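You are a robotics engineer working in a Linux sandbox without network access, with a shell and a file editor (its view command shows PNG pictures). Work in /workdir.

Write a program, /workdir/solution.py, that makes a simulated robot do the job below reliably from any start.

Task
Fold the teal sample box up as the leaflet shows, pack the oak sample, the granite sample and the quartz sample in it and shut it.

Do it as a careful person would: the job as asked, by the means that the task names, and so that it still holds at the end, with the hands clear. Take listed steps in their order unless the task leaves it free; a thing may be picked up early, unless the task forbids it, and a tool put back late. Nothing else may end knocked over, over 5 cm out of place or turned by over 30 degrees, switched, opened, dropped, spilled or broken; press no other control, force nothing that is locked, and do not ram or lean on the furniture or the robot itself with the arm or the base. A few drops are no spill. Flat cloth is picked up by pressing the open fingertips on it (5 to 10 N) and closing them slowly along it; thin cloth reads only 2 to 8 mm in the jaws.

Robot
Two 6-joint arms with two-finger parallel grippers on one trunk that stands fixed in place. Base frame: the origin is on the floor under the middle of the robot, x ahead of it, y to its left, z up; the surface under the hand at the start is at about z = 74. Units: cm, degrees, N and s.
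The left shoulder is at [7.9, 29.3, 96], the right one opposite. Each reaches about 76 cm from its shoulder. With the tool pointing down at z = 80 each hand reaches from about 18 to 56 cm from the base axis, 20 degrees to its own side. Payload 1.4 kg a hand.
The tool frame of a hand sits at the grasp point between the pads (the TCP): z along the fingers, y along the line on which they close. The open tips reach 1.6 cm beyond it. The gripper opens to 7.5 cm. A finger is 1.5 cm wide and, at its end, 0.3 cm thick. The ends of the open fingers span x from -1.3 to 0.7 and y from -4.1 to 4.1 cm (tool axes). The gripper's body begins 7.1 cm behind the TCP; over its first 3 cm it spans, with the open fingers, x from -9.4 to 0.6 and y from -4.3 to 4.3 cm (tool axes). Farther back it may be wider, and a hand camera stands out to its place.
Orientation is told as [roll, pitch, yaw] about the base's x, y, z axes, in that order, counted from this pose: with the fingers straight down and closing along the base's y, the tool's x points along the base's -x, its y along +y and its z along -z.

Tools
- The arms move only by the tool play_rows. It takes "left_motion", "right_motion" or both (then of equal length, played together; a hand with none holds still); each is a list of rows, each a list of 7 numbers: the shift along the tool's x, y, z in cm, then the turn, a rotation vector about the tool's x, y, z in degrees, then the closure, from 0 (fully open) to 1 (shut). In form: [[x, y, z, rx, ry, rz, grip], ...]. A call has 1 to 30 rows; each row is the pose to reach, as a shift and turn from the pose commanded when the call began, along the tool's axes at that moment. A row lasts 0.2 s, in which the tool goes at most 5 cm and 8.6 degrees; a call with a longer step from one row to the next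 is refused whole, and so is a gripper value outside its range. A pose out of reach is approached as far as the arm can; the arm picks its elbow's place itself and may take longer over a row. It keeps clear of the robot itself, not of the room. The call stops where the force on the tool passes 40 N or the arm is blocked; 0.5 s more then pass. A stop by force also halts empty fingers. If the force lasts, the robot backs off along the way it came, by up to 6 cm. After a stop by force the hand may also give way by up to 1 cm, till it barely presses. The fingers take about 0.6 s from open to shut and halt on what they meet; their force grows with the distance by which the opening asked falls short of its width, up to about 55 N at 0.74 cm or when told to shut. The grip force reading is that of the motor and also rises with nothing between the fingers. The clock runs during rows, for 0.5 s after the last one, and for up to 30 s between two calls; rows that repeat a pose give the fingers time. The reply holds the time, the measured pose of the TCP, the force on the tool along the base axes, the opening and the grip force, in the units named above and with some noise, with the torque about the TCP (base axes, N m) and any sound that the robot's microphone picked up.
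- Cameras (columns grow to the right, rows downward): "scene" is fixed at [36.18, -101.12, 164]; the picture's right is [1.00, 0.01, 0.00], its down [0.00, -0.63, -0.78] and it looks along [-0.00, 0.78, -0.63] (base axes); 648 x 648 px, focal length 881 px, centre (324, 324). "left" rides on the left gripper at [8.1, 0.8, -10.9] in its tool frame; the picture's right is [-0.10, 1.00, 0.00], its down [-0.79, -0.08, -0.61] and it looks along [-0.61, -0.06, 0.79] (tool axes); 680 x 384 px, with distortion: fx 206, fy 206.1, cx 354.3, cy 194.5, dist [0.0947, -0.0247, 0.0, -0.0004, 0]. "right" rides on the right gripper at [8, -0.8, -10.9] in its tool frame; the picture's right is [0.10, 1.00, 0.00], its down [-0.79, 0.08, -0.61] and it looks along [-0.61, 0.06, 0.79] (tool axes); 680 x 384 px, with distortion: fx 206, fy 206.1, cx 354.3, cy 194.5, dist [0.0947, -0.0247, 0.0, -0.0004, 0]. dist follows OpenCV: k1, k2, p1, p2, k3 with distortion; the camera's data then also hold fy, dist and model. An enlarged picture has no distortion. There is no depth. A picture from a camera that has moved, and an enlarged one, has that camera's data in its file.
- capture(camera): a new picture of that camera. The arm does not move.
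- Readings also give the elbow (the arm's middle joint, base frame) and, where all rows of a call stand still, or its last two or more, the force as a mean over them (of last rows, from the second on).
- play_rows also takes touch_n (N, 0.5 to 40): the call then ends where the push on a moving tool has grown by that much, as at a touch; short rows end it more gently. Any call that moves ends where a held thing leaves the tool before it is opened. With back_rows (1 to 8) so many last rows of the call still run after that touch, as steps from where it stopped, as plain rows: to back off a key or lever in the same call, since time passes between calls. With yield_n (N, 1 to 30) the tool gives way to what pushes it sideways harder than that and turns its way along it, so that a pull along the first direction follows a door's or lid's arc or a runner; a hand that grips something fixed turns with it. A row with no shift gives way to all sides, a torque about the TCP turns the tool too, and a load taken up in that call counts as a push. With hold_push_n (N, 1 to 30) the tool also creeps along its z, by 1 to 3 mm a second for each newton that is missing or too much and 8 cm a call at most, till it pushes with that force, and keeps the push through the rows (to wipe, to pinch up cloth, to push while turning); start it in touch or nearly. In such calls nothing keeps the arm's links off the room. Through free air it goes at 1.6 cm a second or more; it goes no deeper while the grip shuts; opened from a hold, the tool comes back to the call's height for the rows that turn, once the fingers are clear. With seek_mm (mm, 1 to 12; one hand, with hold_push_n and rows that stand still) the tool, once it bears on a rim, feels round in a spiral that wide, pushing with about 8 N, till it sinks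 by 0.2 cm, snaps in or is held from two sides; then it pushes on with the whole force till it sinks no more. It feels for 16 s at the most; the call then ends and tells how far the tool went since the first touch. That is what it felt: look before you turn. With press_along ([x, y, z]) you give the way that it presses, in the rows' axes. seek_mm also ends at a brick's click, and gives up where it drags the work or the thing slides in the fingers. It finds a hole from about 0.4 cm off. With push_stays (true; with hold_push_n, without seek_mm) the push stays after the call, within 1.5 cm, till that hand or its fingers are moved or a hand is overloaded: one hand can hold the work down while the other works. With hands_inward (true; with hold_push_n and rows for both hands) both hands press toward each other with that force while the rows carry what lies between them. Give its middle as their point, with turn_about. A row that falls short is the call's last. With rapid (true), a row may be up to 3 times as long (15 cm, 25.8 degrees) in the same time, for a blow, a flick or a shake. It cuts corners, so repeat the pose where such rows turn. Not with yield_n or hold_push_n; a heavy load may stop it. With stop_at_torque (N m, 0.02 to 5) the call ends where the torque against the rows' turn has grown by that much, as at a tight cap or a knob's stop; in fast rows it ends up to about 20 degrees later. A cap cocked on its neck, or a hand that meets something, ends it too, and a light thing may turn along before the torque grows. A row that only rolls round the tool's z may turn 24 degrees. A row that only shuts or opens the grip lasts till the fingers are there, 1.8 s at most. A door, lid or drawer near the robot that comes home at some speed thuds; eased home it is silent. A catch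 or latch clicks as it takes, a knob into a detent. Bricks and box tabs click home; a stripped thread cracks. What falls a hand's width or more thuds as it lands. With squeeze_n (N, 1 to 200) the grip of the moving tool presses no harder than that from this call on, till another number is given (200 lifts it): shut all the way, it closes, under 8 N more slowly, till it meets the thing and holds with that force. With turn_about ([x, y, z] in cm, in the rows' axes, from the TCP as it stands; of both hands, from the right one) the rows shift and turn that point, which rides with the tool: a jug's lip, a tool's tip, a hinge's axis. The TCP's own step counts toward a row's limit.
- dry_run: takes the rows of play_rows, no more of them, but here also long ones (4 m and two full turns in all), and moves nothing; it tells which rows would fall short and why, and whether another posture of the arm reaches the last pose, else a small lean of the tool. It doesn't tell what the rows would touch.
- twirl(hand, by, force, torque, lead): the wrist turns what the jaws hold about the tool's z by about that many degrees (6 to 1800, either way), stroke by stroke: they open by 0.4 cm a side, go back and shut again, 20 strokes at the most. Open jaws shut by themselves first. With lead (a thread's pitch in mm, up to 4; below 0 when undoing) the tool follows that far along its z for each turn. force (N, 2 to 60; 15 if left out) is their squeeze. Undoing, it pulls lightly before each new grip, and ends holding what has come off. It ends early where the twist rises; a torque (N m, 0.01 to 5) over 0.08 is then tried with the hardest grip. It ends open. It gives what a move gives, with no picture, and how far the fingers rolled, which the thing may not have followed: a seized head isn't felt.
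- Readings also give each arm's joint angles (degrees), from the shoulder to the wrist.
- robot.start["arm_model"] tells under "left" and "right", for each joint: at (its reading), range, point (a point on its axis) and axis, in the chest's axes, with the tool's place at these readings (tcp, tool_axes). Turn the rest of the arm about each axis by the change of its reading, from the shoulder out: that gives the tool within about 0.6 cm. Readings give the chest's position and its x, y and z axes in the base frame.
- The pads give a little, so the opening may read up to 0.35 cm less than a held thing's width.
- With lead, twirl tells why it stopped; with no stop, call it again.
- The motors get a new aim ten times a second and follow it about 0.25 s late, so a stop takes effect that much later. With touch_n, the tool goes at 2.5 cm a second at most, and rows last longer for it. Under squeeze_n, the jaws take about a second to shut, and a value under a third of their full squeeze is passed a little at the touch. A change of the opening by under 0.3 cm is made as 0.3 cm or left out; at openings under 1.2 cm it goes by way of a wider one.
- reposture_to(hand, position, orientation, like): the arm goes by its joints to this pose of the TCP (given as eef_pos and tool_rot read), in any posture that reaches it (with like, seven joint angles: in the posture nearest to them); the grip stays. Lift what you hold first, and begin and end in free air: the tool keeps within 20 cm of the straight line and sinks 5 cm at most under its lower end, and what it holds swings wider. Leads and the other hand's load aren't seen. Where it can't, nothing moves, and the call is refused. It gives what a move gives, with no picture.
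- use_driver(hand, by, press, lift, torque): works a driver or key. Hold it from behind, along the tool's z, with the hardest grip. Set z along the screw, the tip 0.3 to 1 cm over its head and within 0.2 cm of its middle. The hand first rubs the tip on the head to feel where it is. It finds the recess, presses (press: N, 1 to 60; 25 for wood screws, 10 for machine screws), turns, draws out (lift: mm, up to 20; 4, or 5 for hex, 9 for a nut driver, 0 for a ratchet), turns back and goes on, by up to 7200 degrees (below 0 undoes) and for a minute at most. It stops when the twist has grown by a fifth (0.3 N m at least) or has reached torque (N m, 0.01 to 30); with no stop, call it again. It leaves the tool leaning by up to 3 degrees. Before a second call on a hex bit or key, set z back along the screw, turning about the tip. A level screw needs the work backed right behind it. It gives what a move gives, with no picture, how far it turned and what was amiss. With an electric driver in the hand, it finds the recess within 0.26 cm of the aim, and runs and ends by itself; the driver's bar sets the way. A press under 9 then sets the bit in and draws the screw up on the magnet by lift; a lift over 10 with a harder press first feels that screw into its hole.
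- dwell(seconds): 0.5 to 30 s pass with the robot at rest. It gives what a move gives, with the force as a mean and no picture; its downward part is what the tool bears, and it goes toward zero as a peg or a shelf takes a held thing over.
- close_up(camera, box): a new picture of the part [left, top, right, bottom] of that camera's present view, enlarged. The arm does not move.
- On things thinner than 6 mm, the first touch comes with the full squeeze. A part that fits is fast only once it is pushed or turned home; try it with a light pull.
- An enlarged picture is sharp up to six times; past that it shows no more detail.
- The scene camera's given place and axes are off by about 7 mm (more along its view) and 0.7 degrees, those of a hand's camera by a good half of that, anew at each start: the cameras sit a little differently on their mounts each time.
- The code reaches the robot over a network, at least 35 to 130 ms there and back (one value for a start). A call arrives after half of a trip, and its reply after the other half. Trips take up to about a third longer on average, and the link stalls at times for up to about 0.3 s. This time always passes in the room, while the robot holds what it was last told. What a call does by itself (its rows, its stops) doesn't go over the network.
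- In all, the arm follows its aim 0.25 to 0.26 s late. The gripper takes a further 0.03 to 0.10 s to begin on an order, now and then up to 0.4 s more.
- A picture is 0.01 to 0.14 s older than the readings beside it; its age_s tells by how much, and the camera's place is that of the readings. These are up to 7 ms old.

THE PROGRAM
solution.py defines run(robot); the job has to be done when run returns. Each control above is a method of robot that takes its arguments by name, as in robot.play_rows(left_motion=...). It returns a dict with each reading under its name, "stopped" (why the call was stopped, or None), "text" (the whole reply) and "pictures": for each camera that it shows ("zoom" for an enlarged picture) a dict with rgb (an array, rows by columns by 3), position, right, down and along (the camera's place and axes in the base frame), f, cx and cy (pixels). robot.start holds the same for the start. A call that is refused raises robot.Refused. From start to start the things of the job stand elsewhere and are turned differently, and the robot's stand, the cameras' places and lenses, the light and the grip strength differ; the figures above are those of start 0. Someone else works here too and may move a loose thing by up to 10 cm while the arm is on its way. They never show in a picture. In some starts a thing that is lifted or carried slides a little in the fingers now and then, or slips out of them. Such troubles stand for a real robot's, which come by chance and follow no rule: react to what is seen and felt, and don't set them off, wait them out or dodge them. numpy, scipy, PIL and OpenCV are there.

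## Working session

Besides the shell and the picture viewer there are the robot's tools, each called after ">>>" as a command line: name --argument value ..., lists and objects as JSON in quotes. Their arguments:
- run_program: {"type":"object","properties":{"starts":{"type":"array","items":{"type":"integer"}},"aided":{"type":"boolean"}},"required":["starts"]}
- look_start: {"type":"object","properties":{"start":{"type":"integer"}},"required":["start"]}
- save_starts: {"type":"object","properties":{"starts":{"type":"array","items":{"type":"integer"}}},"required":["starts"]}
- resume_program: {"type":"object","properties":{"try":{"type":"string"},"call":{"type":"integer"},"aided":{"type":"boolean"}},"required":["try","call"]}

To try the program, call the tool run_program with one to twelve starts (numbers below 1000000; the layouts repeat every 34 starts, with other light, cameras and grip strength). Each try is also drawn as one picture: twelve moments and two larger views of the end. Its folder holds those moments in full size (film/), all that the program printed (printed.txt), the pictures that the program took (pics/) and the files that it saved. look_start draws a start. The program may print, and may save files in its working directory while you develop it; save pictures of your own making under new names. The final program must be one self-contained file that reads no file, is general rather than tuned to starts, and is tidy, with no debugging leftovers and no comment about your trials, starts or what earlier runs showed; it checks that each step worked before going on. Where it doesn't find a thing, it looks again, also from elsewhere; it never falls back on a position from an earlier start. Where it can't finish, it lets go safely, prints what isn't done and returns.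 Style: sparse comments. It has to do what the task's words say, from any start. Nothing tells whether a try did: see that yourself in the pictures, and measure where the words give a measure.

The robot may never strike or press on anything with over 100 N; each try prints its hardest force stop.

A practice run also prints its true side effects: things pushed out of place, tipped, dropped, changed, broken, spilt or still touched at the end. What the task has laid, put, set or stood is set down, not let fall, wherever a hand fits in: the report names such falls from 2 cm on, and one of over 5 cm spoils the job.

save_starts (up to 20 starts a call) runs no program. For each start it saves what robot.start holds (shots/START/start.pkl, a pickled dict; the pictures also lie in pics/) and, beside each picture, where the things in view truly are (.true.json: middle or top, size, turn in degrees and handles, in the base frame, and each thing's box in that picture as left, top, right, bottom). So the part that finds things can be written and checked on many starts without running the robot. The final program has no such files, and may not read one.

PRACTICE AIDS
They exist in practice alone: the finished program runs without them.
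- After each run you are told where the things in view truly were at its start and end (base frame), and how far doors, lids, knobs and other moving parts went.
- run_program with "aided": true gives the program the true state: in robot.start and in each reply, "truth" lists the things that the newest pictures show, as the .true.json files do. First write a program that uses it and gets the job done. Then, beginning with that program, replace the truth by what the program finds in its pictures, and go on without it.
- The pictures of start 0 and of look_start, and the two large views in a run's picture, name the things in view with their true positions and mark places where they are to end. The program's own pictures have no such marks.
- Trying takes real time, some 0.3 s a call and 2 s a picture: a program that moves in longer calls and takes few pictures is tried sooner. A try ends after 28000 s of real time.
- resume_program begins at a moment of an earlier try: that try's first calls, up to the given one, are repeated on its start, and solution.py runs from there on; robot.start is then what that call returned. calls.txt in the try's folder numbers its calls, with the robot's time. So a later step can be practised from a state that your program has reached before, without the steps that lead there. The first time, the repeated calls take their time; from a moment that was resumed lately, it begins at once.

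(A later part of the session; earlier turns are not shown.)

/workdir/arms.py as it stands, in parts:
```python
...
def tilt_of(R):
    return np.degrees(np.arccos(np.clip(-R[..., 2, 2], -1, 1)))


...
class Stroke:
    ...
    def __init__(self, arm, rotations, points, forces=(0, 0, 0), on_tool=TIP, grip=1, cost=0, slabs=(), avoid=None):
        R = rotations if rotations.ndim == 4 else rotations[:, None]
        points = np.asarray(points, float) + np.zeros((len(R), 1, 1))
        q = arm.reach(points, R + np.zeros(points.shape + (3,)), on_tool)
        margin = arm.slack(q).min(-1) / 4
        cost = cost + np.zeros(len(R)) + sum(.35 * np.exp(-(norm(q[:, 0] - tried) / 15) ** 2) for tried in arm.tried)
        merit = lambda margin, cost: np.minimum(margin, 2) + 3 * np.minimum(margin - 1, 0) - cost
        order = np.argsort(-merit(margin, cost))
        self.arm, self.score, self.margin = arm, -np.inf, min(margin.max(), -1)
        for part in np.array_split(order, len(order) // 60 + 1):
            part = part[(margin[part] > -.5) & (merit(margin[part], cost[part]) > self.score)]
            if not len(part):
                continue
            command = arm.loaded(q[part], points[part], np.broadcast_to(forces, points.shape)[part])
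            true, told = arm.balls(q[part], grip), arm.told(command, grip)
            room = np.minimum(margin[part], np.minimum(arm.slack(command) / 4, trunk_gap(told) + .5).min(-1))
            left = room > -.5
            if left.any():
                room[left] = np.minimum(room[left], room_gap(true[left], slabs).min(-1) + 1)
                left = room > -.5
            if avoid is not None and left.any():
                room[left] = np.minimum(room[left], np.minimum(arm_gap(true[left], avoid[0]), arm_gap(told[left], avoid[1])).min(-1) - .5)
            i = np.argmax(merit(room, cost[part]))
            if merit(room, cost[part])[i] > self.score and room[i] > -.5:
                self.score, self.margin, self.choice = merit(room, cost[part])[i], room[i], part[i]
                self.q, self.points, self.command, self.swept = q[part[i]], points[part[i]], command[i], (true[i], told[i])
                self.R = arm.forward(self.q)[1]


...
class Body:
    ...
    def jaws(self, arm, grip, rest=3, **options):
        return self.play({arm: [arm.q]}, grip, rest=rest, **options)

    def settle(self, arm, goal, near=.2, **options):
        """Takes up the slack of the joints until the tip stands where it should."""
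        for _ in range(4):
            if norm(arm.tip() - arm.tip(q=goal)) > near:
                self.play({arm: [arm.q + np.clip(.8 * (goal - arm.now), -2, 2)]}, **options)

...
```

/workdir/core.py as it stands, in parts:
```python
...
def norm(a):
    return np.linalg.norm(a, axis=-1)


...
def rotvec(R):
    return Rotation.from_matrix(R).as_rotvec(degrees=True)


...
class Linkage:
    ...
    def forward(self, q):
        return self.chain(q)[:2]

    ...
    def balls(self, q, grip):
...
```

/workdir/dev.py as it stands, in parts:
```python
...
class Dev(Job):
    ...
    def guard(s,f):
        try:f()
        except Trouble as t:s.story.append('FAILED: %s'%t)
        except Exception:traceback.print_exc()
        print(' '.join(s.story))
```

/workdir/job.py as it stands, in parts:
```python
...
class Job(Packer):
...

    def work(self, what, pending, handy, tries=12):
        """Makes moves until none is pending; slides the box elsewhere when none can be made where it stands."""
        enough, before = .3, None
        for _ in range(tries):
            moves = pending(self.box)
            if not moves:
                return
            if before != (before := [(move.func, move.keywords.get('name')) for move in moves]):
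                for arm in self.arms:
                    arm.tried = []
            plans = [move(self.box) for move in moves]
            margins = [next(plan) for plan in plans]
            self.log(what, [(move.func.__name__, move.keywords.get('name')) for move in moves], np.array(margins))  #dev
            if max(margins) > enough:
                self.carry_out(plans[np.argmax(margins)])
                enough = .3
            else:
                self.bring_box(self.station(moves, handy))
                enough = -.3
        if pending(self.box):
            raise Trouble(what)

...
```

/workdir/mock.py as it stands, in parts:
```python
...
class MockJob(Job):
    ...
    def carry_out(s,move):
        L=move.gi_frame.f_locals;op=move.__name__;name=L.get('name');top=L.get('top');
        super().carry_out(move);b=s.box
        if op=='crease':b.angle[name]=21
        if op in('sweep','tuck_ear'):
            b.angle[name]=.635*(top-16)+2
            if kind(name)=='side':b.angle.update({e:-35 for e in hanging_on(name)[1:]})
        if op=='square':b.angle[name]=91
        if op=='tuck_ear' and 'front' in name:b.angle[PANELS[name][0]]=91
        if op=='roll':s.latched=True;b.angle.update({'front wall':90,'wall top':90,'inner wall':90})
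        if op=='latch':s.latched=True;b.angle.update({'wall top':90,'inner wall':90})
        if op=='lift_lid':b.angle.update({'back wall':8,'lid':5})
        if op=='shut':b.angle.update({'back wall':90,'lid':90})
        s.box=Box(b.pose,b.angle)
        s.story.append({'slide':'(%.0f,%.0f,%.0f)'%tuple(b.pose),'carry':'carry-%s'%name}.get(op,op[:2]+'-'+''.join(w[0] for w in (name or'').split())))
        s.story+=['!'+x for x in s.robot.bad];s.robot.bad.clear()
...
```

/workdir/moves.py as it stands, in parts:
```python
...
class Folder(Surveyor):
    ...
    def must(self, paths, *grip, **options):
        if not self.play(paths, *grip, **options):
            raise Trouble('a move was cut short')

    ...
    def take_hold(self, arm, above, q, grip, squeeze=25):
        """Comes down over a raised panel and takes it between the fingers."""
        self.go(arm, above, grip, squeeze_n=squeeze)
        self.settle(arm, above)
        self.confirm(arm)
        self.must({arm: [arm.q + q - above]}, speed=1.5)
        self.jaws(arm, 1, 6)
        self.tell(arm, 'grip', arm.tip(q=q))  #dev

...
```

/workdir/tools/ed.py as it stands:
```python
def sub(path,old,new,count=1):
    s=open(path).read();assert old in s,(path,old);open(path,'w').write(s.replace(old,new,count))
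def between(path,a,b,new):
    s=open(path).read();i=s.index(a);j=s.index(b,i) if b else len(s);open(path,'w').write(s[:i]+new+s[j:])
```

```bash
cd /workdir; cat runs/078_start25/log.txt | cut -c1-240
```

```text
215 CHECKPOINT sides
215 CHECKPOINT ears
215 rolling the front wall [('roll', None)] [1.3]
215 > roll 
218 confirm 0.93 [-0.1  0.2  0. ]
222     hold r tip [43.9 -8.6 74. ] rpy [ 12.   7. -29.] F [-0.3  0.4 15.2] w 0.00 [43.9 -8.3 74.3]
228     rolled l tip [43.7 -0.1 75.6] rpy [ -1. -13.  -4.] F [-2.5  1.1  1.3] w 2.62 [-0.8 -0.2 -0.4]
229        TRUE [ 43.8  -7.8 176. ] ls 90 rs 91 lfe 90 rfe 90 lbe -18 rbe -43 fw 89 wt 96 iw 57
230     pinch l tip [43.6  0.5 75.7] rpy [ -1. -13.  -4.] F [ 1.6 -0.1  2.9] w 0.84
231        TRUE [ 43.8  -7.8 176. ] ls 90 rs 91 lfe 90 rfe 90 lbe -18 rbe -43 fw 90 wt 69 iw 111
232     eased l tip [43.6  0.5 75.7] rpy [ -1. -13.  -4.] F [ 1.2 -0.7  0.6] w 0.87 18.4
233     eased l tip [43.6  0.5 75.7] rpy [ -1. -13.  -4.] F [ 0.9 -0.5  0.7] w 0.91 7.6
234     seated l tip [43.3  0.9 74. ] rpy [ -0. -12.  -4.] F [ 0.5  0.  17.7] w 0.91 None
235        TRUE [ 43.8  -7.8 176. ] ls 90 rs 91 lfe 90 rfe 90 lbe -18 rbe -43 fw 90 wt 80 iw 101
247   seen 0.90 [ 43.9  -7.3 176. ] ls 91(1.0) rs 92(1.0) lfe 91(0.5) rfe 91(0.5) lbe -20(0.9) rbe -43(0.9) fw 91(0.8) wt 76(0.8) iw 105(0.3) TRUE [ 43.8  -7.8 176. ] ls 90 rs 91 lfe 90 rfe 90 lbe -18 rbe -43 fw 90 wt 79 iw 100
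247 rolling the front wall [('latch', None)] [3.]
247 > latch 
250 confirm 0.90 [-0.2  0.2  0.1]
257     landed l tip [44.7  0.2 80. ] rpy [-1. -0. 61.] F [ 0.6 -0.4  0.1] w 0.00 [44.5  0.3 79.5]
258   !! ['heard: click, click'] None [-1.4, 2.1, 12.0] [0.1, 0.3, 0.9]
258     latch l tip [44.3  0.9 78.9] rpy [ 1. -1. 61.] F [-1.2  1.1 12. ] w 0.00 [44.5  0.3 79.5] click, click
259        TRUE [ 43.8  -7.8 176. ] ls 90 rs 91 lfe 90 rfe 90 lbe -18 rbe -43 fw 90 wt 80 iw 99
260     latch l tip [44.3  1.  78.7] rpy [ 1. -1. 61.] F [-0.6 -0.1 19.6] w 0.00 [44.5  0.3 79.5] None
261        TRUE [ 43.8  -7.8 176. ] ls 90 rs 91 lfe 90 rfe 90 lbe -18 rbe -43 fw 90 wt 90 iw 90
262     latch l tip [44.   1.1 78.5] rpy [ 2. -2. 61.] F [-0.6 -0.1 26.6] w 0.00 [44.5  0.3 79.5] None
263        TRUE [ 43.8  -7.8 176. ] ls 90 rs 91 lfe 90 rfe 90 lbe -18 rbe -43 fw 90 wt 92 iw 88
271   seen 0.95 [ 43.8  -7.3 176.2] ls 90(1.0) rs 92(1.0) lfe 91(0.5) rfe 91(0.5) lbe -19(0.9) rbe -43(0.8) fw 90(0.9) wt 76(0.7) iw 105(0.7) TRUE [ 43.8  -7.8 176. ] ls 90 rs 91 lfe 90 rfe 90 lbe -18 rbe -43 fw 89 wt 92 iw 88
271 CHECKPOINT wall
271 turning the back ears in [('tuck_ear', 'left back ear'), ('tuck_ear', 'right back ear')] [0.4 0.6]
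271 > tuck_ear right back ear
275 confirm 0.86 [-0.3 -0.   0. ]
277     grip l tip [35.1 -1.3 77.3] rpy [  3. -39. -96.] F [-0.1  0.3  3.3] w 0.23 [34.6 -0.6 76.6]
278     hold l tip [35.1 -0.9 77.1] rpy [  3. -38. -96.] F [-0.4 -0.3 16.1] w 0.23 [34.6 -0.6 76.6]
279        TRUE [ 44.5  -7.7 176. ] ls 90 rs 90 lfe 90 rfe 90 lbe -18 rbe -43 fw 89 wt 92 iw 88
282     swept r tip [ 35.  -11.4  76.2] rpy [  9. -21.  73.] F [ 4.  -2.4  2.3] w 0.00 [ 36.3 -11.3  76.2] [ 4.2 -2.3  0.1]
282     hold l tip [35.  -0.9 77.1] rpy [  3. -38. -96.] F [-1.4  1.3 18.1] w 0.23
283        TRUE [ 44.4  -7.8 175. ] ls 90 rs 90 lfe 90 rfe 90 lbe -18 rbe 172 fw 89 wt 92 iw 88
294   seen 0.91 [ 44.3  -7.  175.9] ls 91(1.0) rs 92(0.9) lfe 91(0.5) rfe 91(0.5) lbe -19(0.8) rbe 91(1.0) fw 90(0.8) wt 76(0.8) iw 105(0.2) TRUE [ 44.2  -7.5 176. ] ls 90 rs 91 lfe 90 rfe 90 lbe -18 rbe 91 fw 89 wt 92 iw 88
294 turning the back ears in [('tuck_ear', 'left back ear')] [0.4]
294 > tuck_ear left back ear
298 confirm 0.95 [0.  0.1 0.1]
300     grip l tip [54.6 -2.6 78.9] rpy [ 0. 42. 86.] F [-1.2  1.2  4.7] w 0.19 [54.3 -1.7 76.6]
301   !! ['stopped in row 9 (left hand): the arm was blocked; the commanded pose is now the measured one'] stopped in row 9 (left hand): the arm was blocked; the commanded pose is now the measured one [0.7, -0.4, -0.6] [-0.4, 0.2, 0.0]
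301 trouble: a move was cut short
312   seen 0.90 [ 42.6  -7.6 176.9] ls 93(1.0) rs 92(1.0) lfe 91(0.5) rfe 91(0.1) lbe -20(0.8) rbe 91(1.0) fw 90(0.8) wt 77(0.8) iw 105(0.4) TRUE [ 42.6  -8.2 177. ] ls 91 rs 91 lfe 90 rfe 90 lbe -18 rbe 91 fw 89 wt 91 iw 88
312 turning the back ears in [('tuck_ear', 'left back ear')] [0.4]
312 > tuck_ear left back ear
316 confirm 0.84 [0.  0.1 0.2]
318     grip l tip [53.4 -2.8 78.3] rpy [-1. 25. 86.] F [-0.8  1.1  3.2] w 0.23 [52.6 -2.2 76.6]
319     hold l tip [53.2 -2.5 78. ] rpy [-1. 24. 86.] F [-1.6  0.8 16.4] w 0.23 [52.6 -2.2 76.6]
320        TRUE [ 43.5  -8.1 177. ] ls 91 rs 91 lfe 90 rfe 90 lbe -18 rbe 91 fw 89 wt 91 iw 88
323     swept r tip [ 52.2 -12.1  77.6] rpy [  6.   2. -91.] F [-2.7 -2.  -0.1] w 0.00 [ 49.4 -12.6  76.2] [-4.4 -1.8  0.1]
323     hold l tip [53.2 -2.5 78. ] rpy [-1. 24. 87.] F [-1.3  1.  16.1] w 0.23
324        TRUE [ 43.6  -8.1 177. ] ls 91 rs 91 lfe 90 rfe 90 lbe 172 rbe 91 fw 89 wt 91 iw 88
335   seen 0.88 [ 42.9  -7.5 178.3] ls 92(0.9) rs 92(1.0) lfe 91(0.1) rfe 91(0.1) lbe 93(0.7) rbe 91(1.0) fw 90(0.8) wt 78(0.8) iw 105(0.1) TRUE [ 42.9  -8.1 178. ] ls 91 rs 91 lfe 90 rfe 90 lbe 91 rbe 91 fw 89 wt 92 iw 88
335 raising the wings [('crease', 'left wing'), ('crease', 'right wing')] [2.4 2.1]
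335 > crease left wing
338 confirm 0.94 [-0.1 -0.1  0.2]
345     landed r tip [ 52.9 -28.8  74.2] rpy [ -1.  -0. -92.] F [-0.2 -0.1  0.7] w 7.49 [ 0.4 -0.1  0.1]
350     bear r tip [ 51.8 -28.8  72.9] rpy [ -4.  -0. -92.] F [ 7.4 -0.9 26.6] w 7.45 [-0.7 -0.1 -1.1] [-0.7 -0.1 -1.6] cop -3.7
351     clamp r tip [ 51.4 -28.7  72.9] rpy [ -5.  -0. -92.] F [ 7.9 -0.9 27.2] w 6.57 17.9
352   !! ['stopped in row 6 (right hand): the arm was blocked (hand on something outside); the commanded pose is now the measured one'] stopped in row 6 (right hand): the arm was blocked (hand on something outside); the commanded pose is no
352     rolled r tip [ 51.1 -28.7  75.2] rpy [ 33.   0. -92.] F [0.2 0.  0.8] w 1.98
363   seen 0.87 [ 42.8  -7.4 177.3] ls 93(1.0) rs 92(1.0) lfe 90(0.1) rfe 91(0.1) lbe 92(0.7) rbe 91(1.0) fw 90(0.8) wt 78(0.6) iw 105(0.3) lw 23(1.0) TRUE [ 42.6  -8.  177. ] ls 91 rs 91 lfe 90 rfe 90 lbe 91 rbe 91 fw 89 wt 92 iw 88 lw 25
363 raising the wings [('sweep', 'left wing'), ('crease', 'right wing')] [1.9 2. ]
363 > crease right wing
366 confirm 0.93 [-0.3  0.   0.2]
369     landed r tip [ 31.7 -27.8  74.1] rpy [-2. -0. 87.] F [-0.4  0.8  8.1] w 7.49 [ 0.   0.  -0.1]
374     bear r tip [ 31.7 -27.7  73.9] rpy [-1. -0. 88.] F [-9.   1.  28.1] w 7.45 [ 0.1  0.1 -0.3] [ 0.1  0.1 -0.5] cop -3.8
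375     clamp r tip [ 31.9 -27.8  73.9] rpy [-2. -0. 88.] F [-7.8  1.  28.5] w 6.95 17.5
376     rolled r tip [ 32.9 -27.8  75.4] rpy [32. -0. 88.] F [-6.8  1.4 23.9] w 5.28
385   seen 0.85 [ 43.6  -7.  179.7] ls 93(1.0) rs 92(0.9) lfe 90(0.1) rfe 91(0.0) lbe 92(0.7) rbe 91(1.0) fw 90(0.8) wt 79(0.7) iw 105(0.2) lw 24(1.0) rw 26(0.9) TRUE [ 43.6  -7.5 180. ] ls 91 rs 91 lfe 90 rfe 90 lbe 91 rbe 91 fw 89 wt 92 i
385 raising the wings [('sweep', 'left wing'), ('sweep', 'right wing')] [1.8 1.7]
385 > sweep left wing
389 confirm 0.63 [-0.3  0.   0.1]
394   !! ['stopped in row 11 (left hand): the arm was blocked (hand on something outside); the commanded pose is now the measured one'] stopped in row 11 (left hand): the arm was blocked (hand on something outside); the commanded pose is no
394 trouble: a move was cut short
405   seen 0.85 [ 43.7  -6.9 179.8] ls 93(0.9) rs 92(1.0) lfe 90(0.1) rfe 91(0.0) lbe 92(0.8) rbe 91(1.0) fw 90(0.8) wt 80(0.7) iw 105(0.1) lw 24(1.0) rw 26(0.9) TRUE [ 43.6  -7.5 180. ] ls 91 rs 91 lfe 90 rfe 90 lbe 91 rbe 91 fw 89 wt 92 i
405 raising the wings [('sweep', 'left wing'), ('sweep', 'right wing')] [1.8 1.4]
405 > sweep left wing
409 confirm 0.67 [-0.1 -0.1 -0.1]
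413   !! ['stopped in row 11 (left hand): the arm was blocked (hand on something outside); the commanded pose is now the measured one'] stopped in row 11 (left hand): the arm was blocked (hand on something outside); the commanded pose is no
413 trouble: a move was cut short
424   seen 0.85 [ 43.7  -7.  179.9] ls 93(0.9) rs 92(1.0) lfe 89(0.1) rfe 91(0.0) lbe 92(0.8) rbe 91(1.0) fw 90(0.8) wt 81(0.7) iw 104(0.3) lw 24(1.0) rw 26(0.9) TRUE [ 43.6  -7.6 180. ] ls 91 rs 91 lfe 90 rfe 90 lbe 91 rbe 91 fw 89 wt 92 i
424 raising the wings [('sweep', 'left wing'), ('sweep', 'right wing')] [1.8 1.8]
424 > sweep right wing
428 confirm 0.73 [-0.2 -0.1 -0. ]
432   !! ['stopped in row 11 (left hand): the arm was blocked (hand on something outside); the commanded pose is now the measured one'] stopped in row 11 (left hand): the arm was blocked (hand on something outside); the commanded pose is no
432 trouble: a move was cut short
443   seen 0.86 [ 43.7  -7.  179.9] ls 93(1.0) rs 92(0.9) lfe 89(0.1) rfe 91(0.0) lbe 92(0.7) rbe 91(1.0) fw 90(0.8) wt 81(0.7) iw 104(0.5) lw 24(1.0) rw 26(0.9) TRUE [ 43.6  -7.6 180. ] ls 91 rs 91 lfe 90 rfe 90 lbe 91 rbe 91 fw 89 wt 92 i
443 raising the wings [('sweep', 'left wing'), ('sweep', 'right wing')] [1.8 1.8]
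443 > sweep right wing
447 confirm 0.68 [-0.1 -0.  -0. ]
451   !! ['stopped in row 11 (left hand): the arm was blocked (hand on something outside); the commanded pose is now the measured one'] stopped in row 11 (left hand): the arm was blocked (hand on something outside); the commanded pose is no
451 trouble: a move was cut short
462   seen 0.86 [ 43.8  -7.1 180. ] ls 93(0.9) rs 92(1.0) lfe 89(0.1) rfe 91(0.0) lbe 92(0.7) rbe 91(1.0) fw 90(0.8) wt 82(0.7) iw 104(0.2) lw 24(1.0) rw 26(0.9) TRUE [  43.7   -7.7 -180. ] ls 91 rs 92 lfe 90 rfe 90 lbe 91 rbe 90 fw 89 wt 9
462 raising the wings [('sweep', 'left wing'), ('sweep', 'right wing')] [1.7 1.8]
462 > sweep right wing
466 confirm 0.79 [-0.2 -0.2 -0. ]
470   !! ['stopped in row 11 (left hand): the arm was blocked (hand on something outside); the commanded pose is now the measured one'] stopped in row 11 (left hand): the arm was blocked (hand on something outside); the commanded pose is no
470 trouble: a move was cut short
481   seen 0.86 [ 43.7  -7.1 179.6] ls 93(0.9) rs 92(0.9) lfe 89(0.0) rfe 91(0.0) lbe 92(0.8) rbe 91(1.0) fw 90(0.8) wt 83(0.7) iw 104(0.9) lw 24(1.0) rw 26(0.9) TRUE [ 43.6  -7.8 180. ] ls 91 rs 92 lfe 90 rfe 90 lbe 91 rbe 91 fw 89 wt 92 i
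481 raising the wings [('sweep', 'left wing'), ('sweep', 'right wing')] [1.8 1.6]
481 > sweep left wing
485 confirm 0.62 [-0.1 -0.1 -0.2]
489   !! ['stopped in row 11 (left hand): the arm was blocked (hand on something outside); the commanded pose is now the measured one'] stopped in row 11 (left hand): the arm was blocked (hand on something outside); the commanded pose is no
489 trouble: a move was cut short
500   seen 0.85 [ 44.   -6.9 179.5] ls 93(0.9) rs 92(1.0) lfe 89(0.0) rfe 91(0.0) lbe 92(0.7) rbe 91(1.0) fw 89(0.8) wt 84(0.6) iw 105(0.9) lw 24(1.0) rw 26(0.9) TRUE [ 43.9  -7.6 180. ] ls 91 rs 92 lfe 90 rfe 90 lbe 91 rbe 91 fw 89 wt 92 i
500 raising the wings [('sweep', 'left wing'), ('sweep', 'right wing')] [1.6 1.7]
500 > sweep right wing
503 confirm 0.87 [-0.3 -0.1  0.1]
507   !! ['stopped in row 11 (left hand): the arm was blocked (hand on something outside); the commanded pose is now the measured one'] stopped in row 11 (left hand): the arm was blocked (hand on something outside); the commanded pose is no
507 trouble: a move was cut short
517   seen 0.86 [ 44.   -7.2 179.7] ls 93(0.9) rs 92(0.9) lfe 89(0.0) rfe 92(0.0) lbe 92(0.7) rbe 91(1.0) fw 90(0.9) wt 85(0.7) iw 105(0.9) lw 24(1.0) rw 27(0.9) TRUE [ 43.9  -7.9 180. ] ls 91 rs 92 lfe 90 rfe 90 lbe 91 rbe 91 fw 89 wt 92 i
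517 raising the wings [('sweep', 'left wing'), ('sweep', 'right wing')] [1.5 1.1]
517 > sweep left wing
521 confirm 0.60 [-0.1 -0.2  0.1]
525   !! ['stopped in row 11 (left hand): the arm was blocked (hand on something outside); the commanded pose is now the measured one'] stopped in row 11 (left hand): the arm was blocked (hand on something outside); the commanded pose is no
525 trouble: a move was cut short
536   seen 0.85 [ 44.2  -6.9 179.3] ls 93(0.9) rs 92(0.9) lfe 89(0.0) rfe 92(0.0) lbe 92(0.7) rbe 92(1.0) fw 90(0.8) wt 86(0.8) iw 105(0.8) lw 24(1.0) rw 26(1.0) TRUE [ 44.1  -7.6 179. ] ls 91 rs 92 lfe 90 rfe 90 lbe 91 rbe 91 fw 89 wt 92 i
536 raising the wings [('sweep', 'left wing'), ('sweep', 'right wing')] [1.5 1.6]
536 > sweep right wing
539 confirm 0.87 [-0.3 -0.1  0.1]
543   !! ['stopped in row 11 (left hand): the arm was blocked (hand on something outside); the commanded pose is now the measured one'] stopped in row 11 (left hand): the arm was blocked (hand on something outside); the commanded pose is no
543 trouble: a move was cut short
553   seen 0.85 [ 44.2  -7.1 179.4] ls 93(0.9) rs 93(0.9) lfe 89(0.0) rfe 92(0.0) lbe 92(0.8) rbe 91(1.0) fw 90(0.8) wt 86(0.7) iw 105(0.7) lw 24(1.0) rw 26(0.9) TRUE [ 44.1  -7.7 179. ] ls 91 rs 92 lfe 90 rfe 90 lbe 91 rbe 91 fw 89 wt 92 i
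553 raising the wings [('sweep', 'left wing'), ('sweep', 'right wing')] [1.5 1.1]
553 > sweep left wing
557 confirm 0.58 [-0.2 -0.1 -0. ]
561   !! ['stopped in row 11 (left hand): the arm was blocked (hand on something outside); the commanded pose is now the measured one'] stopped in row 11 (left hand): the arm was blocked (hand on something outside); the commanded pose is no
561 trouble: a move was cut short
572   seen 0.84 [ 44.4  -7.  179.4] ls 93(0.9) rs 92(1.0) lfe 89(0.0) rfe 92(0.0) lbe 91(0.7) rbe 91(1.0) fw 90(0.8) wt 86(0.7) iw 105(0.7) lw 24(1.0) rw 26(0.9) TRUE [ 44.3  -7.7 180. ] ls 91 rs 92 lfe 90 rfe 90 lbe 90 rbe 91 fw 89 wt 92 i
```

```bash
cd /workdir
sed -i 's/s.latched=True/s.clicked=s.pressed=True/' mock.py
sed -n '/def give/,/def balls/p' core.py; cat > scratch/off.py <<'E'
import sys;sys.path.insert(0,'/workdir')
from dev import *
class Dummy:
    def __init__(s,start):s.start=start
def load(path,cls=Dev):
    import os;os.chdir('/workdir/scratch')
    d=os.path.dirname(path)
    start=pickle.load(open(d+'/start.pkl','rb'))[0]
    j=cls(Dummy({**start,'truth':[]}),path);return j
def plan(m):
    mg=next(m);return mg,m.gi_frame.f_locals
def lag(arm,q,c):
    (p,R),(a,T)=arm.forward(q),arm.forward(c)
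    return 'dq %s lag %.1f spin %.0f'%(c-q,norm(a-p),norm(rotvec(R.T@T)))
E
cat > scratch/t20.py <<'E'
from off import *
R='/workdir/runs/078_start25/'
for ck,op,name,tag in (('c271','tuck_ear','right back ear','ok'),('c294','tuck_ear','left back ear','BLOCK'),('c312','tuck_ear','left back ear','ok'),('c385','sweep','left wing','BLOCK'),('c424','sweep','right wing','BLOCK'),('c335','crease','left wing','BLOCK late'),('c363','crease','right wing','ok')):
    j=load(R+ck+'.pkl')
    mg,L=plan(getattr(j,op)(j.box,name,*([160] if op!='crease' else [])))
    s=L.get('holder') or L['stroke']
    print(ck,op,tag,s.points[0],'q',s.q[0],'tilt %.0f'%tilt_of(s.R[0]));
    for i in sorted({0,len(s.q)-1}):print('    ',lag(s.arm,s.q[i],s.command[i]))
E
cd scratch && python t20.py; sed -n 389,396p ../runs/078_start25/calls.txt
```

```text
    def give(self, q, point, force, torque=0):
        """How far the soft joints yield while the hand exerts a force at a point."""
        _, _, points, axes = self.chain(q)
        moment = np.cross(np.asarray(point)[..., None, :] - points, np.asarray(force, float)[..., None, :])
        return dot(moment + torque, axes) / STIFFNESS

    def loaded(self, q, point, force):
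        """The command that exerts the force at q, or as much of it as will not count as a blocked arm."""
        give = self.give(q, point, force)
        (p, R), (ahead, turned) = self.forward(q), self.forward(q + give)
        spin = np.degrees(np.arccos(np.clip(((R * turned).sum((-1, -2)) - 1) / 2, -1, 1)))
        return q + give / np.maximum(np.maximum(norm(ahead - p) / 13.5, spin / 28), 1)[..., None]

    def balls(self, q, grip):
c271 tuck_ear ok [34.6 -0.6 76.6] q [-38.5  35.   99.8  21.   29.5  49.2] tilt 38
     dq [ 0.   4.1  2.6  6.1 -4.5 -0.1] lag 7.4 spin 13
c294 tuck_ear BLOCK [54.3 -1.7 76.6] q [ -19.4   78.2   26.4   64.9   36.2 -109.1] tilt 38
     dq [  0.    5.5   2.9   4.  -11.1  -0.1] lag 10.5 spin 17
c312 tuck_ear ok [52.6 -2.2 76.6] q [ -24.2   73.8   27.3   71.3   21.3 -112.8] tilt 23
     dq [ 0.   5.5  3.   3.8 -8.3 -0.1] lag 9.5 spin 15
c385 sweep BLOCK [ 41.5 -21.9  74.2] q [-59.   72.3  36.6  41.1   0.5  90.8] tilt 30
     dq [ 0.   6.3  3.8 10.5  3.  -1.8] lag 13.7 spin 21
c424 sweep BLOCK [ 45.7 -17.5  74.2] q [-52.7  68.1  45.3  36.8   3.6  96.3] tilt 30
     dq [ 0.   6.3  3.7 10.9  2.3 -1.8] lag 13.7 spin 21
c335 crease BLOCK late [ 48.6 -28.6  74.2] q [-4.4 57.6 57.8 66.9  0.1 87.3] tilt 2
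     dq [ 0.1  8.8  5.2  2.3  6.9 -1.5] lag 11.6 spin 18
     dq [ 0.1  5.2  4.2 16.1  3.3 -3.1] lag 13.9 spin 26
c363 crease ok [ 35.5 -28.   74.3] q [ 14.1  21.1 126.2  30.5   0.7 -73.2] tilt 2
     dq [-0.1  4.1  1.1 -4.5 -6.5 -1.5] lag 2.9 spin 7
     dq [ -0.1   4.1  -0.6 -28.8  -1.4  -5.4] lag 12.5 spin 26
389 648.0 s close_up
390 649.2 s play_rows
391 650.4 s play_rows
392 651.5 s play_rows
393 652.7 s play_rows
394 655.9 s play_rows
395 656.7 s play_rows
396 657.8 s play_rows
```

```bash
cd /workdir && python - <<'E'
import sys;sys.path.insert(0,'tools')
from ed import *
between('core.py',"    def loaded(self, q, point, force):","    def balls(",'''    def overload(self, q, give):
        """By what factor the arm would trail its command further than it may before it counts as blocked."""
        (p, R), (ahead, turned) = self.forward(q), self.forward(q + give)
        spin = np.degrees(np.arccos(np.clip(((R * turned).sum((-1, -2)) - 1) / 2, -1, 1)))
        return np.maximum(np.maximum(norm(ahead - p) / 12, spin / 26), 1)

    def loaded(self, q, point, force):
        """The command that exerts the force at q, or as much of it as the arm can."""
        give = self.give(q, point, force)
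        return q + give / self.overload(q, give)[..., None]

''')
sub('arms.py',"""            command = arm.loaded(q[part], points[part], np.broadcast_to(forces, points.shape)[part])
""","""            give = arm.give(q[part], points[part], np.broadcast_to(forces, points.shape)[part])
            overload = arm.overload(q[part], give)
            command, cost[part] = q[part] + give / overload[..., None], cost[part] + 2 * (overload.max(-1) - 1)
""")
sub('moves.py',"""        self.must({arm: [arm.q + q - above]}, speed=1.5)
        self.jaws(arm, 1, 6)""","""        self.must({arm: [arm.q + q - above]}, speed=1.5)
        self.settle(arm, q, .7)
        self.jaws(arm, 1, 6)""")
E
cat > solution.py <<'E'
import sys;sys.path.insert(0,'/workdir')
from dev import *
def run(robot):
    j=Dev(robot,'/workdir/runs/078_start25/c385.pkl')
    j.guard(j.finish)
E
sed -i 's/def work(self, what, pending, handy, tries=12)/def work(self, what, pending, handy, tries=9)/' job.py; cd scratch; python t20.py
```

```text
c271 tuck_ear ok [34.6 -0.6 76.6] q [-38.5  35.   99.8  21.   29.5  49.2] tilt 38
     dq [ 0.   4.1  2.6  6.1 -4.5 -0.1] lag 7.4 spin 13
c294 tuck_ear BLOCK [54.3 -1.7 76.6] q [ -19.4   78.2   26.4   64.9   36.2 -109.1] tilt 38
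     dq [  0.    5.5   2.9   4.  -11.1  -0.1] lag 10.5 spin 17
c312 tuck_ear ok [52.6 -2.2 76.6] q [ -24.2   73.8   27.3   71.3   21.3 -112.8] tilt 23
     dq [ 0.   5.5  3.   3.8 -8.3 -0.1] lag 9.5 spin 15
c385 sweep BLOCK [ 37.6 -17.4  74.2] q [-60.3  70.5  34.3  60.2  -0.1  89.7] tilt 15
     dq [ 0.   7.1  3.9  6.7  4.3 -1.2] lag 12.0 spin 18
c424 sweep BLOCK [ 41.7 -17.5  74.2] q [-51.3  65.8  46.5  43.5  18.2  94.8] tilt 30
     dq [ 0.   6.   3.5  9.1 -1.2 -1.6] lag 12.2 spin 19
c335 crease BLOCK late [ 48.7 -26.6  74.2] q [  8.8  59.3  54.3  68.6  -0.4 -79.6] tilt 2
     dq [ 0.2  8.9  5.1  1.4 -6.8  1.5] lag 11.4 spin 17
     dq [ 0.1  4.8  3.8 14.  -4.5  2.9] lag 12.4 spin 23
c363 crease ok [ 35.5 -28.   74.3] q [ 14.1  21.1 126.2  30.5   0.7 -73.2] tilt 2
     dq [-0.1  4.1  1.1 -4.5 -6.5 -1.5] lag 2.9 spin 7
     dq [ -0.1   4.   -0.6 -27.6  -1.4  -5.1] lag 12.0 spin 25
```

>>> resume_program --try "078_start25" --call 385 --aided true

```text
start 25: the program ran to its end; ended at 944 s after 190 calls; force stops 0; side effects: none; picture: runs/079_start25/film.png
truly, at the start (base frame, cm): teal sample box middle [43.9, -6.8, 74.1], turned 176.0 degrees; oak sample middle [32.9, 24.1, 75.0], turned -172.0 degrees; teal sample box inside top [43.9, -6.9, 74.3], turned 176.0 degrees; granite sample middle [25.8, -47.2, 75.0], turned 180.0 degrees; quartz sample middle [39.5, -45.6, 75.0], turned -164.0 degrees; teal sample box right lid wing middle [31.5, -27.1, 74.1], turned to 0.0 degrees (shut 90.0, open 0.0); teal sample box lid flap middle [42.0, -37.1, 74.1], turned to 0.0 degrees (shut 90.0, open 0.0); teal sample box lid middle [42.6, -27.4, 74.1], turned to 0.0 degrees (shut 90.0, open 0.0); teal sample box right back ear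 middle [31.2, -16.5, 74.1], turned to 0.0 degrees (shut 90.0, open 0.0); teal sample box back wall middle [43.3, -17.4, 74.1], turned to -0.0 degrees (shut 90.0, open 0.0); teal sample box left lid wing middle [53.6, -28.5, 74.1], turned to 0.0 degrees (shut 90.0, open 0.0); teal sample box right side middle [31.8, -6.0, 74.1], turned to 0.0 degrees (shut 90.0, open 0.0); teal sample box inner wall middle [45.0, 9.4, 74.1], turned to 0.0 degrees (shut 90.0, open 0.0); teal sample box right front ear middle [32.6, 4.7, 74.1], turned to -0.0 degrees (shut 90.0, open 0.0); teal sample box wall top middle [44.8, 6.6, 74.1], turned to -0.0 degrees (shut 90.0, open 0.0); teal sample box left back ear middle [55.3, -18.1, 74.1], turned to 0.0 degrees (shut 90.0, open 0.0)
truly, at the end (base frame, cm): teal sample box middle [41.8, -6.8, 74.2], turned -175.0 degrees; oak sample middle [32.9, 24.1, 75.0], turned -172.0 degrees; teal sample box inside top [41.8, -6.9, 74.3], turned -175.0 degrees; granite sample middle [25.8, -47.2, 75.0], turned 180.0 degrees; quartz sample middle [39.5, -45.6, 75.0], turned -164.0 degrees; teal sample box right lid wing middle [33.5, -28.6, 75.7], turned to 56.6 degrees (shut 90.0, open 0.0); teal sample box right back ear middle [35.7, -15.1, 76.5], turned to 91.3 degrees (shut 90.0, open 0.0); teal sample box lid middle [43.7, -27.4, 74.1], turned to 0.1 degrees (shut 90.0, open 0.0); teal sample box lid flap middle [44.5, -37.0, 74.2], turned to 0.1 degrees (shut 90.0, open 0.0); teal sample box back wall middle [42.7, -17.3, 74.2], turned to -0.2 degrees (shut 90.0, open 0.0); teal sample box left lid wing middle [52.7, -26.9, 76.0], turned to 95.5 degrees (shut 90.0, open 0.0); teal sample box right side middle [32.2, -7.6, 76.6], turned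 to 91.6 degrees (shut 90.0, open 0.0); teal sample box left back ear middle [49.3, -13.9, 76.6], turned to 90.5 degrees (shut 90.0, open 0.0); teal sample box wall top middle [41.0, 1.1, 79.0], turned to 91.5 degrees (shut 90.0, open 0.0); teal sample box right front ear middle [34.4, 0.4, 76.5], turned to 89.6 degrees (shut 90.0, open 0.0); teal sample box front wall middle [41.0, 1.4, 76.6], turned to 89.4 degrees (shut 90.0, open 0.0)
truly, parts that move: teal sample box right lid wing turns from 90 (shut) to 0 (open) degrees: 0 at the start, 0 to 101.8 on the way, 56.6 at the end; teal sample box lid flap turns from 90 (shut) to 0 (open) degrees: 0 at the start, 0 to 0.1 on the way, 0.1 at the end; teal sample box lid turns from 90 (shut) to 0 (open) degrees: 0 at the start, 0 to 0.1 on the way, 0.1 at the end; teal sample box right back ear turns from 90 (shut) to 0 (open) degrees: 0 at the start, -43.2 to 172 on the way, 91.3 at the end; teal sample box back wall turns from 90 (shut) to 0 (open) degrees: -0 at the start, -0.6 to 0.8 on the way, -0.2 at the end; teal sample box left lid wing turns from 90 (shut) to 0 (open) degrees: 0 at the start, 0 to 172 on the way, 95.5 at the end; teal sample box right side turns from 90 (shut) to 0 (open) degrees: 0 at the start, 0 to 91.6 on the way, 91.6 at the end; teal sample box inner wall turns from 90 (shut) to 0 (open) degrees: 0 at the start, 0 to 111.1 on the way, 87.7 at the end
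<sides@385> <ears@385> <wall@385> [a move was cut short] sw-rw=26 [a move was cut short] sw-rw=27 sw-rw=54 sw-lw=96 [the way was blocked] sw-rw=54 [the way was blocked] sw-rw=54 [the way was blocked] sw-rw=54 [the way was blocked] sw-rw=54 sw-rw=57 FAILED: raising the wings
```

```bash
cd /workdir; cat runs/079_start25/log.txt | sed -e 's/ls [0-9].* iw [0-9]*\(([0-9.]*)\)\?\(.*\)TRUE/\2TRUE/' -e 's/ls [0-9]* rs.* iw [0-9]*//' | cut -c1-220
```

```text
385 CHECKPOINT sides
385 CHECKPOINT ears
385 CHECKPOINT wall
385 raising the wings [('sweep', 'left wing'), ('sweep', 'right wing')] [1.3 1.7]
385 > sweep right wing
389 confirm 0.80 [-0.3 -0.   0.1]
393   !! ['stopped in row 10 (left hand): the arm was blocked (hand on something outside); the commanded pose is now the measured one'] stopped in row 10 (left hand): the arm was blocked (hand on something outside); the 
393 trouble: a move was cut short
404   seen 0.86 [ 43.6  -6.9 179.7]  lw 24(1.0) rw 26(0.9) TRUE [ 43.6  -7.5 180. ]  lw 25 rw 27
404 raising the wings [('sweep', 'left wing'), ('sweep', 'right wing')] [1.3 1.8]
404 > sweep right wing
408 confirm 0.71 [-0.2 -0.1 -0. ]
412   !! ['stopped in row 10 (left hand): the arm was blocked (hand on something outside); the commanded pose is now the measured one'] stopped in row 10 (left hand): the arm was blocked (hand on something outside); the 
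412 trouble: a move was cut short
423   seen 0.89 [ 43.7  -6.9 179.7]  lw 24(1.0) rw 27(0.9) TRUE [ 43.6  -7.5 180. ]  lw 25 rw 27
423 raising the wings [('sweep', 'left wing'), ('sweep', 'right wing')] [1.3 1.5]
423 > sweep right wing
427 confirm 0.81 [-0.2 -0.2 -0.1]
431     hold l tip [ 41.6 -16.9  74.1] rpy [  15.  -25. -123.] F [ 0.2 -0.2 17.4] w 0.00 [ 41.6 -17.3  74.2]
434     down r tip [ 29.  -30.   74.1] rpy [  4. -23.  79.] F [ 0.1 -1.2  3.6] w 0.00 [ 28.9 -29.8  74.1]
435     swept r tip [ 35.8 -30.5  74.3] rpy [  6. -22.  79.] F [-2.6 -0.9  3.7] w 0.00 [ 37.  -29.8  75.5] [-1.9  0.  13.7]
445   seen 0.89 [ 42.3  -6.5 184. ]  lw 25(1.0) rw 54(1.0) TRUE [  42.3   -7.2 -176. ]  lw 25 rw 54
445 raising the wings [('sweep', 'left wing'), ('sweep', 'right wing')] [1.1 1. ]
445 > sweep left wing
449 confirm 0.57 [-0.2 -0.1 -0.3]
453     hold l tip [ 37.1 -17.3  74. ] rpy [  13.   -7. -151.] F [-0.5  0.9 17.3] w 0.00 [ 37.  -17.4  74.2]
458     down r tip [ 58.4 -26.5  73.8] rpy [   1.   -8. -100.] F [-1.7 -0.3  1.3] w 0.00 [ 58.4 -26.5  74.1]
459     swept r tip [ 49.5 -27.3  74.4] rpy [  -0.   -9. -100.] F [ 3.2 -0.1 11.1] w 0.00 [ 50.2 -27.   75.5] [ 1.9  0.2 13.7]
469   seen 0.87 [ 42.1  -6.1 181.9]  bw -3(1.0) l 4(0.7) lw 96(0.9) rw 54(1.0) TRUE [  42.    -6.6 -178. ]  lw 96 rw 54
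469 raising the wings [('sweep', 'right wing')] [0.8]
469 > sweep right wing
472 confirm 0.87 [-0.2  0.1  0.2]
476     hold r tip [ 48.5 -24.9  73.9] rpy [ -8. -13. -89.] F [ 0.  -0.6 17. ] w 0.00 [ 48.7 -24.8  74.1]
477   !! ['left hand out of reach, approached as far as the arm can: row 24 (row 24: the arm would meet the other arm; short by 3.5 cm and 7.0 degrees)'] None [-0.9, 0.8, 0.0] [-0.2, -1.0, 17.4]
477 trouble: the way was blocked
479   !! ['left hand out of reach, approached as far as the arm can: row 1 (row 1: the arm would meet the other arm; short by 1.7 cm and 0.0 degrees)'] None [-1.2, 1.5, -0.1] [-0.6, -0.9, 18.2]
490   seen 0.84 [ 42.1  -6.1 181.9]  bw -3(1.0) l 4(0.6) lw 96(0.9) rw 54(0.9) TRUE [  42.    -6.6 -178. ]  lw 96 rw 54
490 raising the wings [('sweep', 'right wing')] [0.8]
490 > sweep right wing
493 confirm 0.86 [-0.2  0.1  0.2]
497     hold r tip [ 48.8 -25.   73.8] rpy [ -8.  12. -91.] F [ 0.6  0.5 18.9] w 0.00 [ 48.8 -24.9  74.1]
498   !! ['left hand out of reach, approached as far as the arm can: row 25 (row 25: the arm would meet the other arm; short by 2.3 cm and 5.0 degrees)'] None [-1.7, 2.5, -0.4] [1.2, 1.3, 18.5]
498 trouble: the way was blocked
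500   !! ['left hand out of reach, approached as far as the arm can: row 1 (row 1: the arm would meet the other arm; short by 1.5 cm and 0.0 degrees)'] None [-0.7, 0.3, -0.8] [0.6, 1.1, 18.6]
511   seen 0.89 [ 42.1  -6.  182. ]  bw -3(1.0) l 4(0.6) lw 96(0.9) rw 54(0.9) TRUE [  42.    -6.6 -178. ]  lw 96 rw 54
511 raising the wings [('sweep', 'right wing')] [0.8]
511 > sweep right wing
514 confirm 0.82 [-0.2 -0.   0. ]
518     hold r tip [ 44.8 -28.8  73.9] rpy [ 1.  0. 30.] F [ 0.9  0.3 19.1] w 0.00 [ 44.9 -28.9  74.2]
519   !! ['left hand out of reach, approached as far as the arm can: row 24 (row 24: the arm would meet the other arm; short by 3.1 cm and 7.0 degrees)'] None [-1.0, 1.8, 0.2] [0.8, 0.6, 17.6]
519 trouble: the way was blocked
521   !! ['left hand out of reach, approached as far as the arm can: row 1 (row 1: the arm would meet the other arm; short by 1.7 cm and 0.0 degrees)'] None [-0.8, 1.5, 0.6] [0.8, -0.6, 17.8]
532   seen 0.83 [ 42.1  -6.1 181.8]  bw -3(0.9) l 4(0.7) lw 95(0.9) rw 54(0.9) TRUE [  42.    -6.6 -178. ]  lw 96 rw 54
532 raising the wings [('sweep', 'right wing')] [0.8]
532 > sweep right wing
535 confirm 0.83 [-0.3  0.   0.1]
539     hold r tip [ 44.7 -25.2  73.9] rpy [14. -0.  0.] F [ 0.8  0.5 18.3] w 0.00 [ 44.7 -25.   74.1]
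540   !! ['left hand out of reach, approached as far as the arm can: row 24 (row 24: the arm would meet the other arm; short by 1.7 cm and 4.0 degrees)'] None [-2.0, 2.2, 0.3] [0.7, 0.3, 18.7]
540 trouble: the way was blocked
542   !! ['left hand out of reach, approached as far as the arm can: row 1 (row 1: the arm would meet the other arm; short by 1.6 cm and 0.0 degrees)'] None [-1.0, 2.0, -0.2] [0.5, 0.1, 18.7]
553   seen 0.85 [ 42.1  -6.1 181.9]  bw -3(0.9) l 4(0.7) lw 96(0.9) rw 54(0.9) TRUE [  42.    -6.6 -178. ]  lw 96 rw 54
553 raising the wings [('sweep', 'right wing')] [1.2]
553 > sweep right wing
556 confirm 0.76 [-0.2  0.   0.2]
560     hold l tip [ 40.5 -16.5  73.9] rpy [-26.  14.  27.] F [-1.3  1.2 16.6] w 0.00 [ 40.4 -16.7  74. ]
564     down r tip [ 29.5 -29.5  73.9] rpy [  -0.   -0. -100.] F [-0.4 -0.1  4. ] w 0.00 [ 29.5 -29.5  74. ]
565     swept r tip [ 34.8 -29.9  75.3] rpy [  -2.   -2. -100.] F [-4.5 -1.6 14.8] w 0.00 [ 36.4 -29.3  75.5] [-1.9  0.1 13.7]
575   seen 0.87 [ 41.8  -6.  185.3]  bw -3(1.0) l 4(0.7) lw 95(1.0) rw 57(0.9) TRUE [  41.8   -6.8 -175. ]  lw 96 rw 57
```

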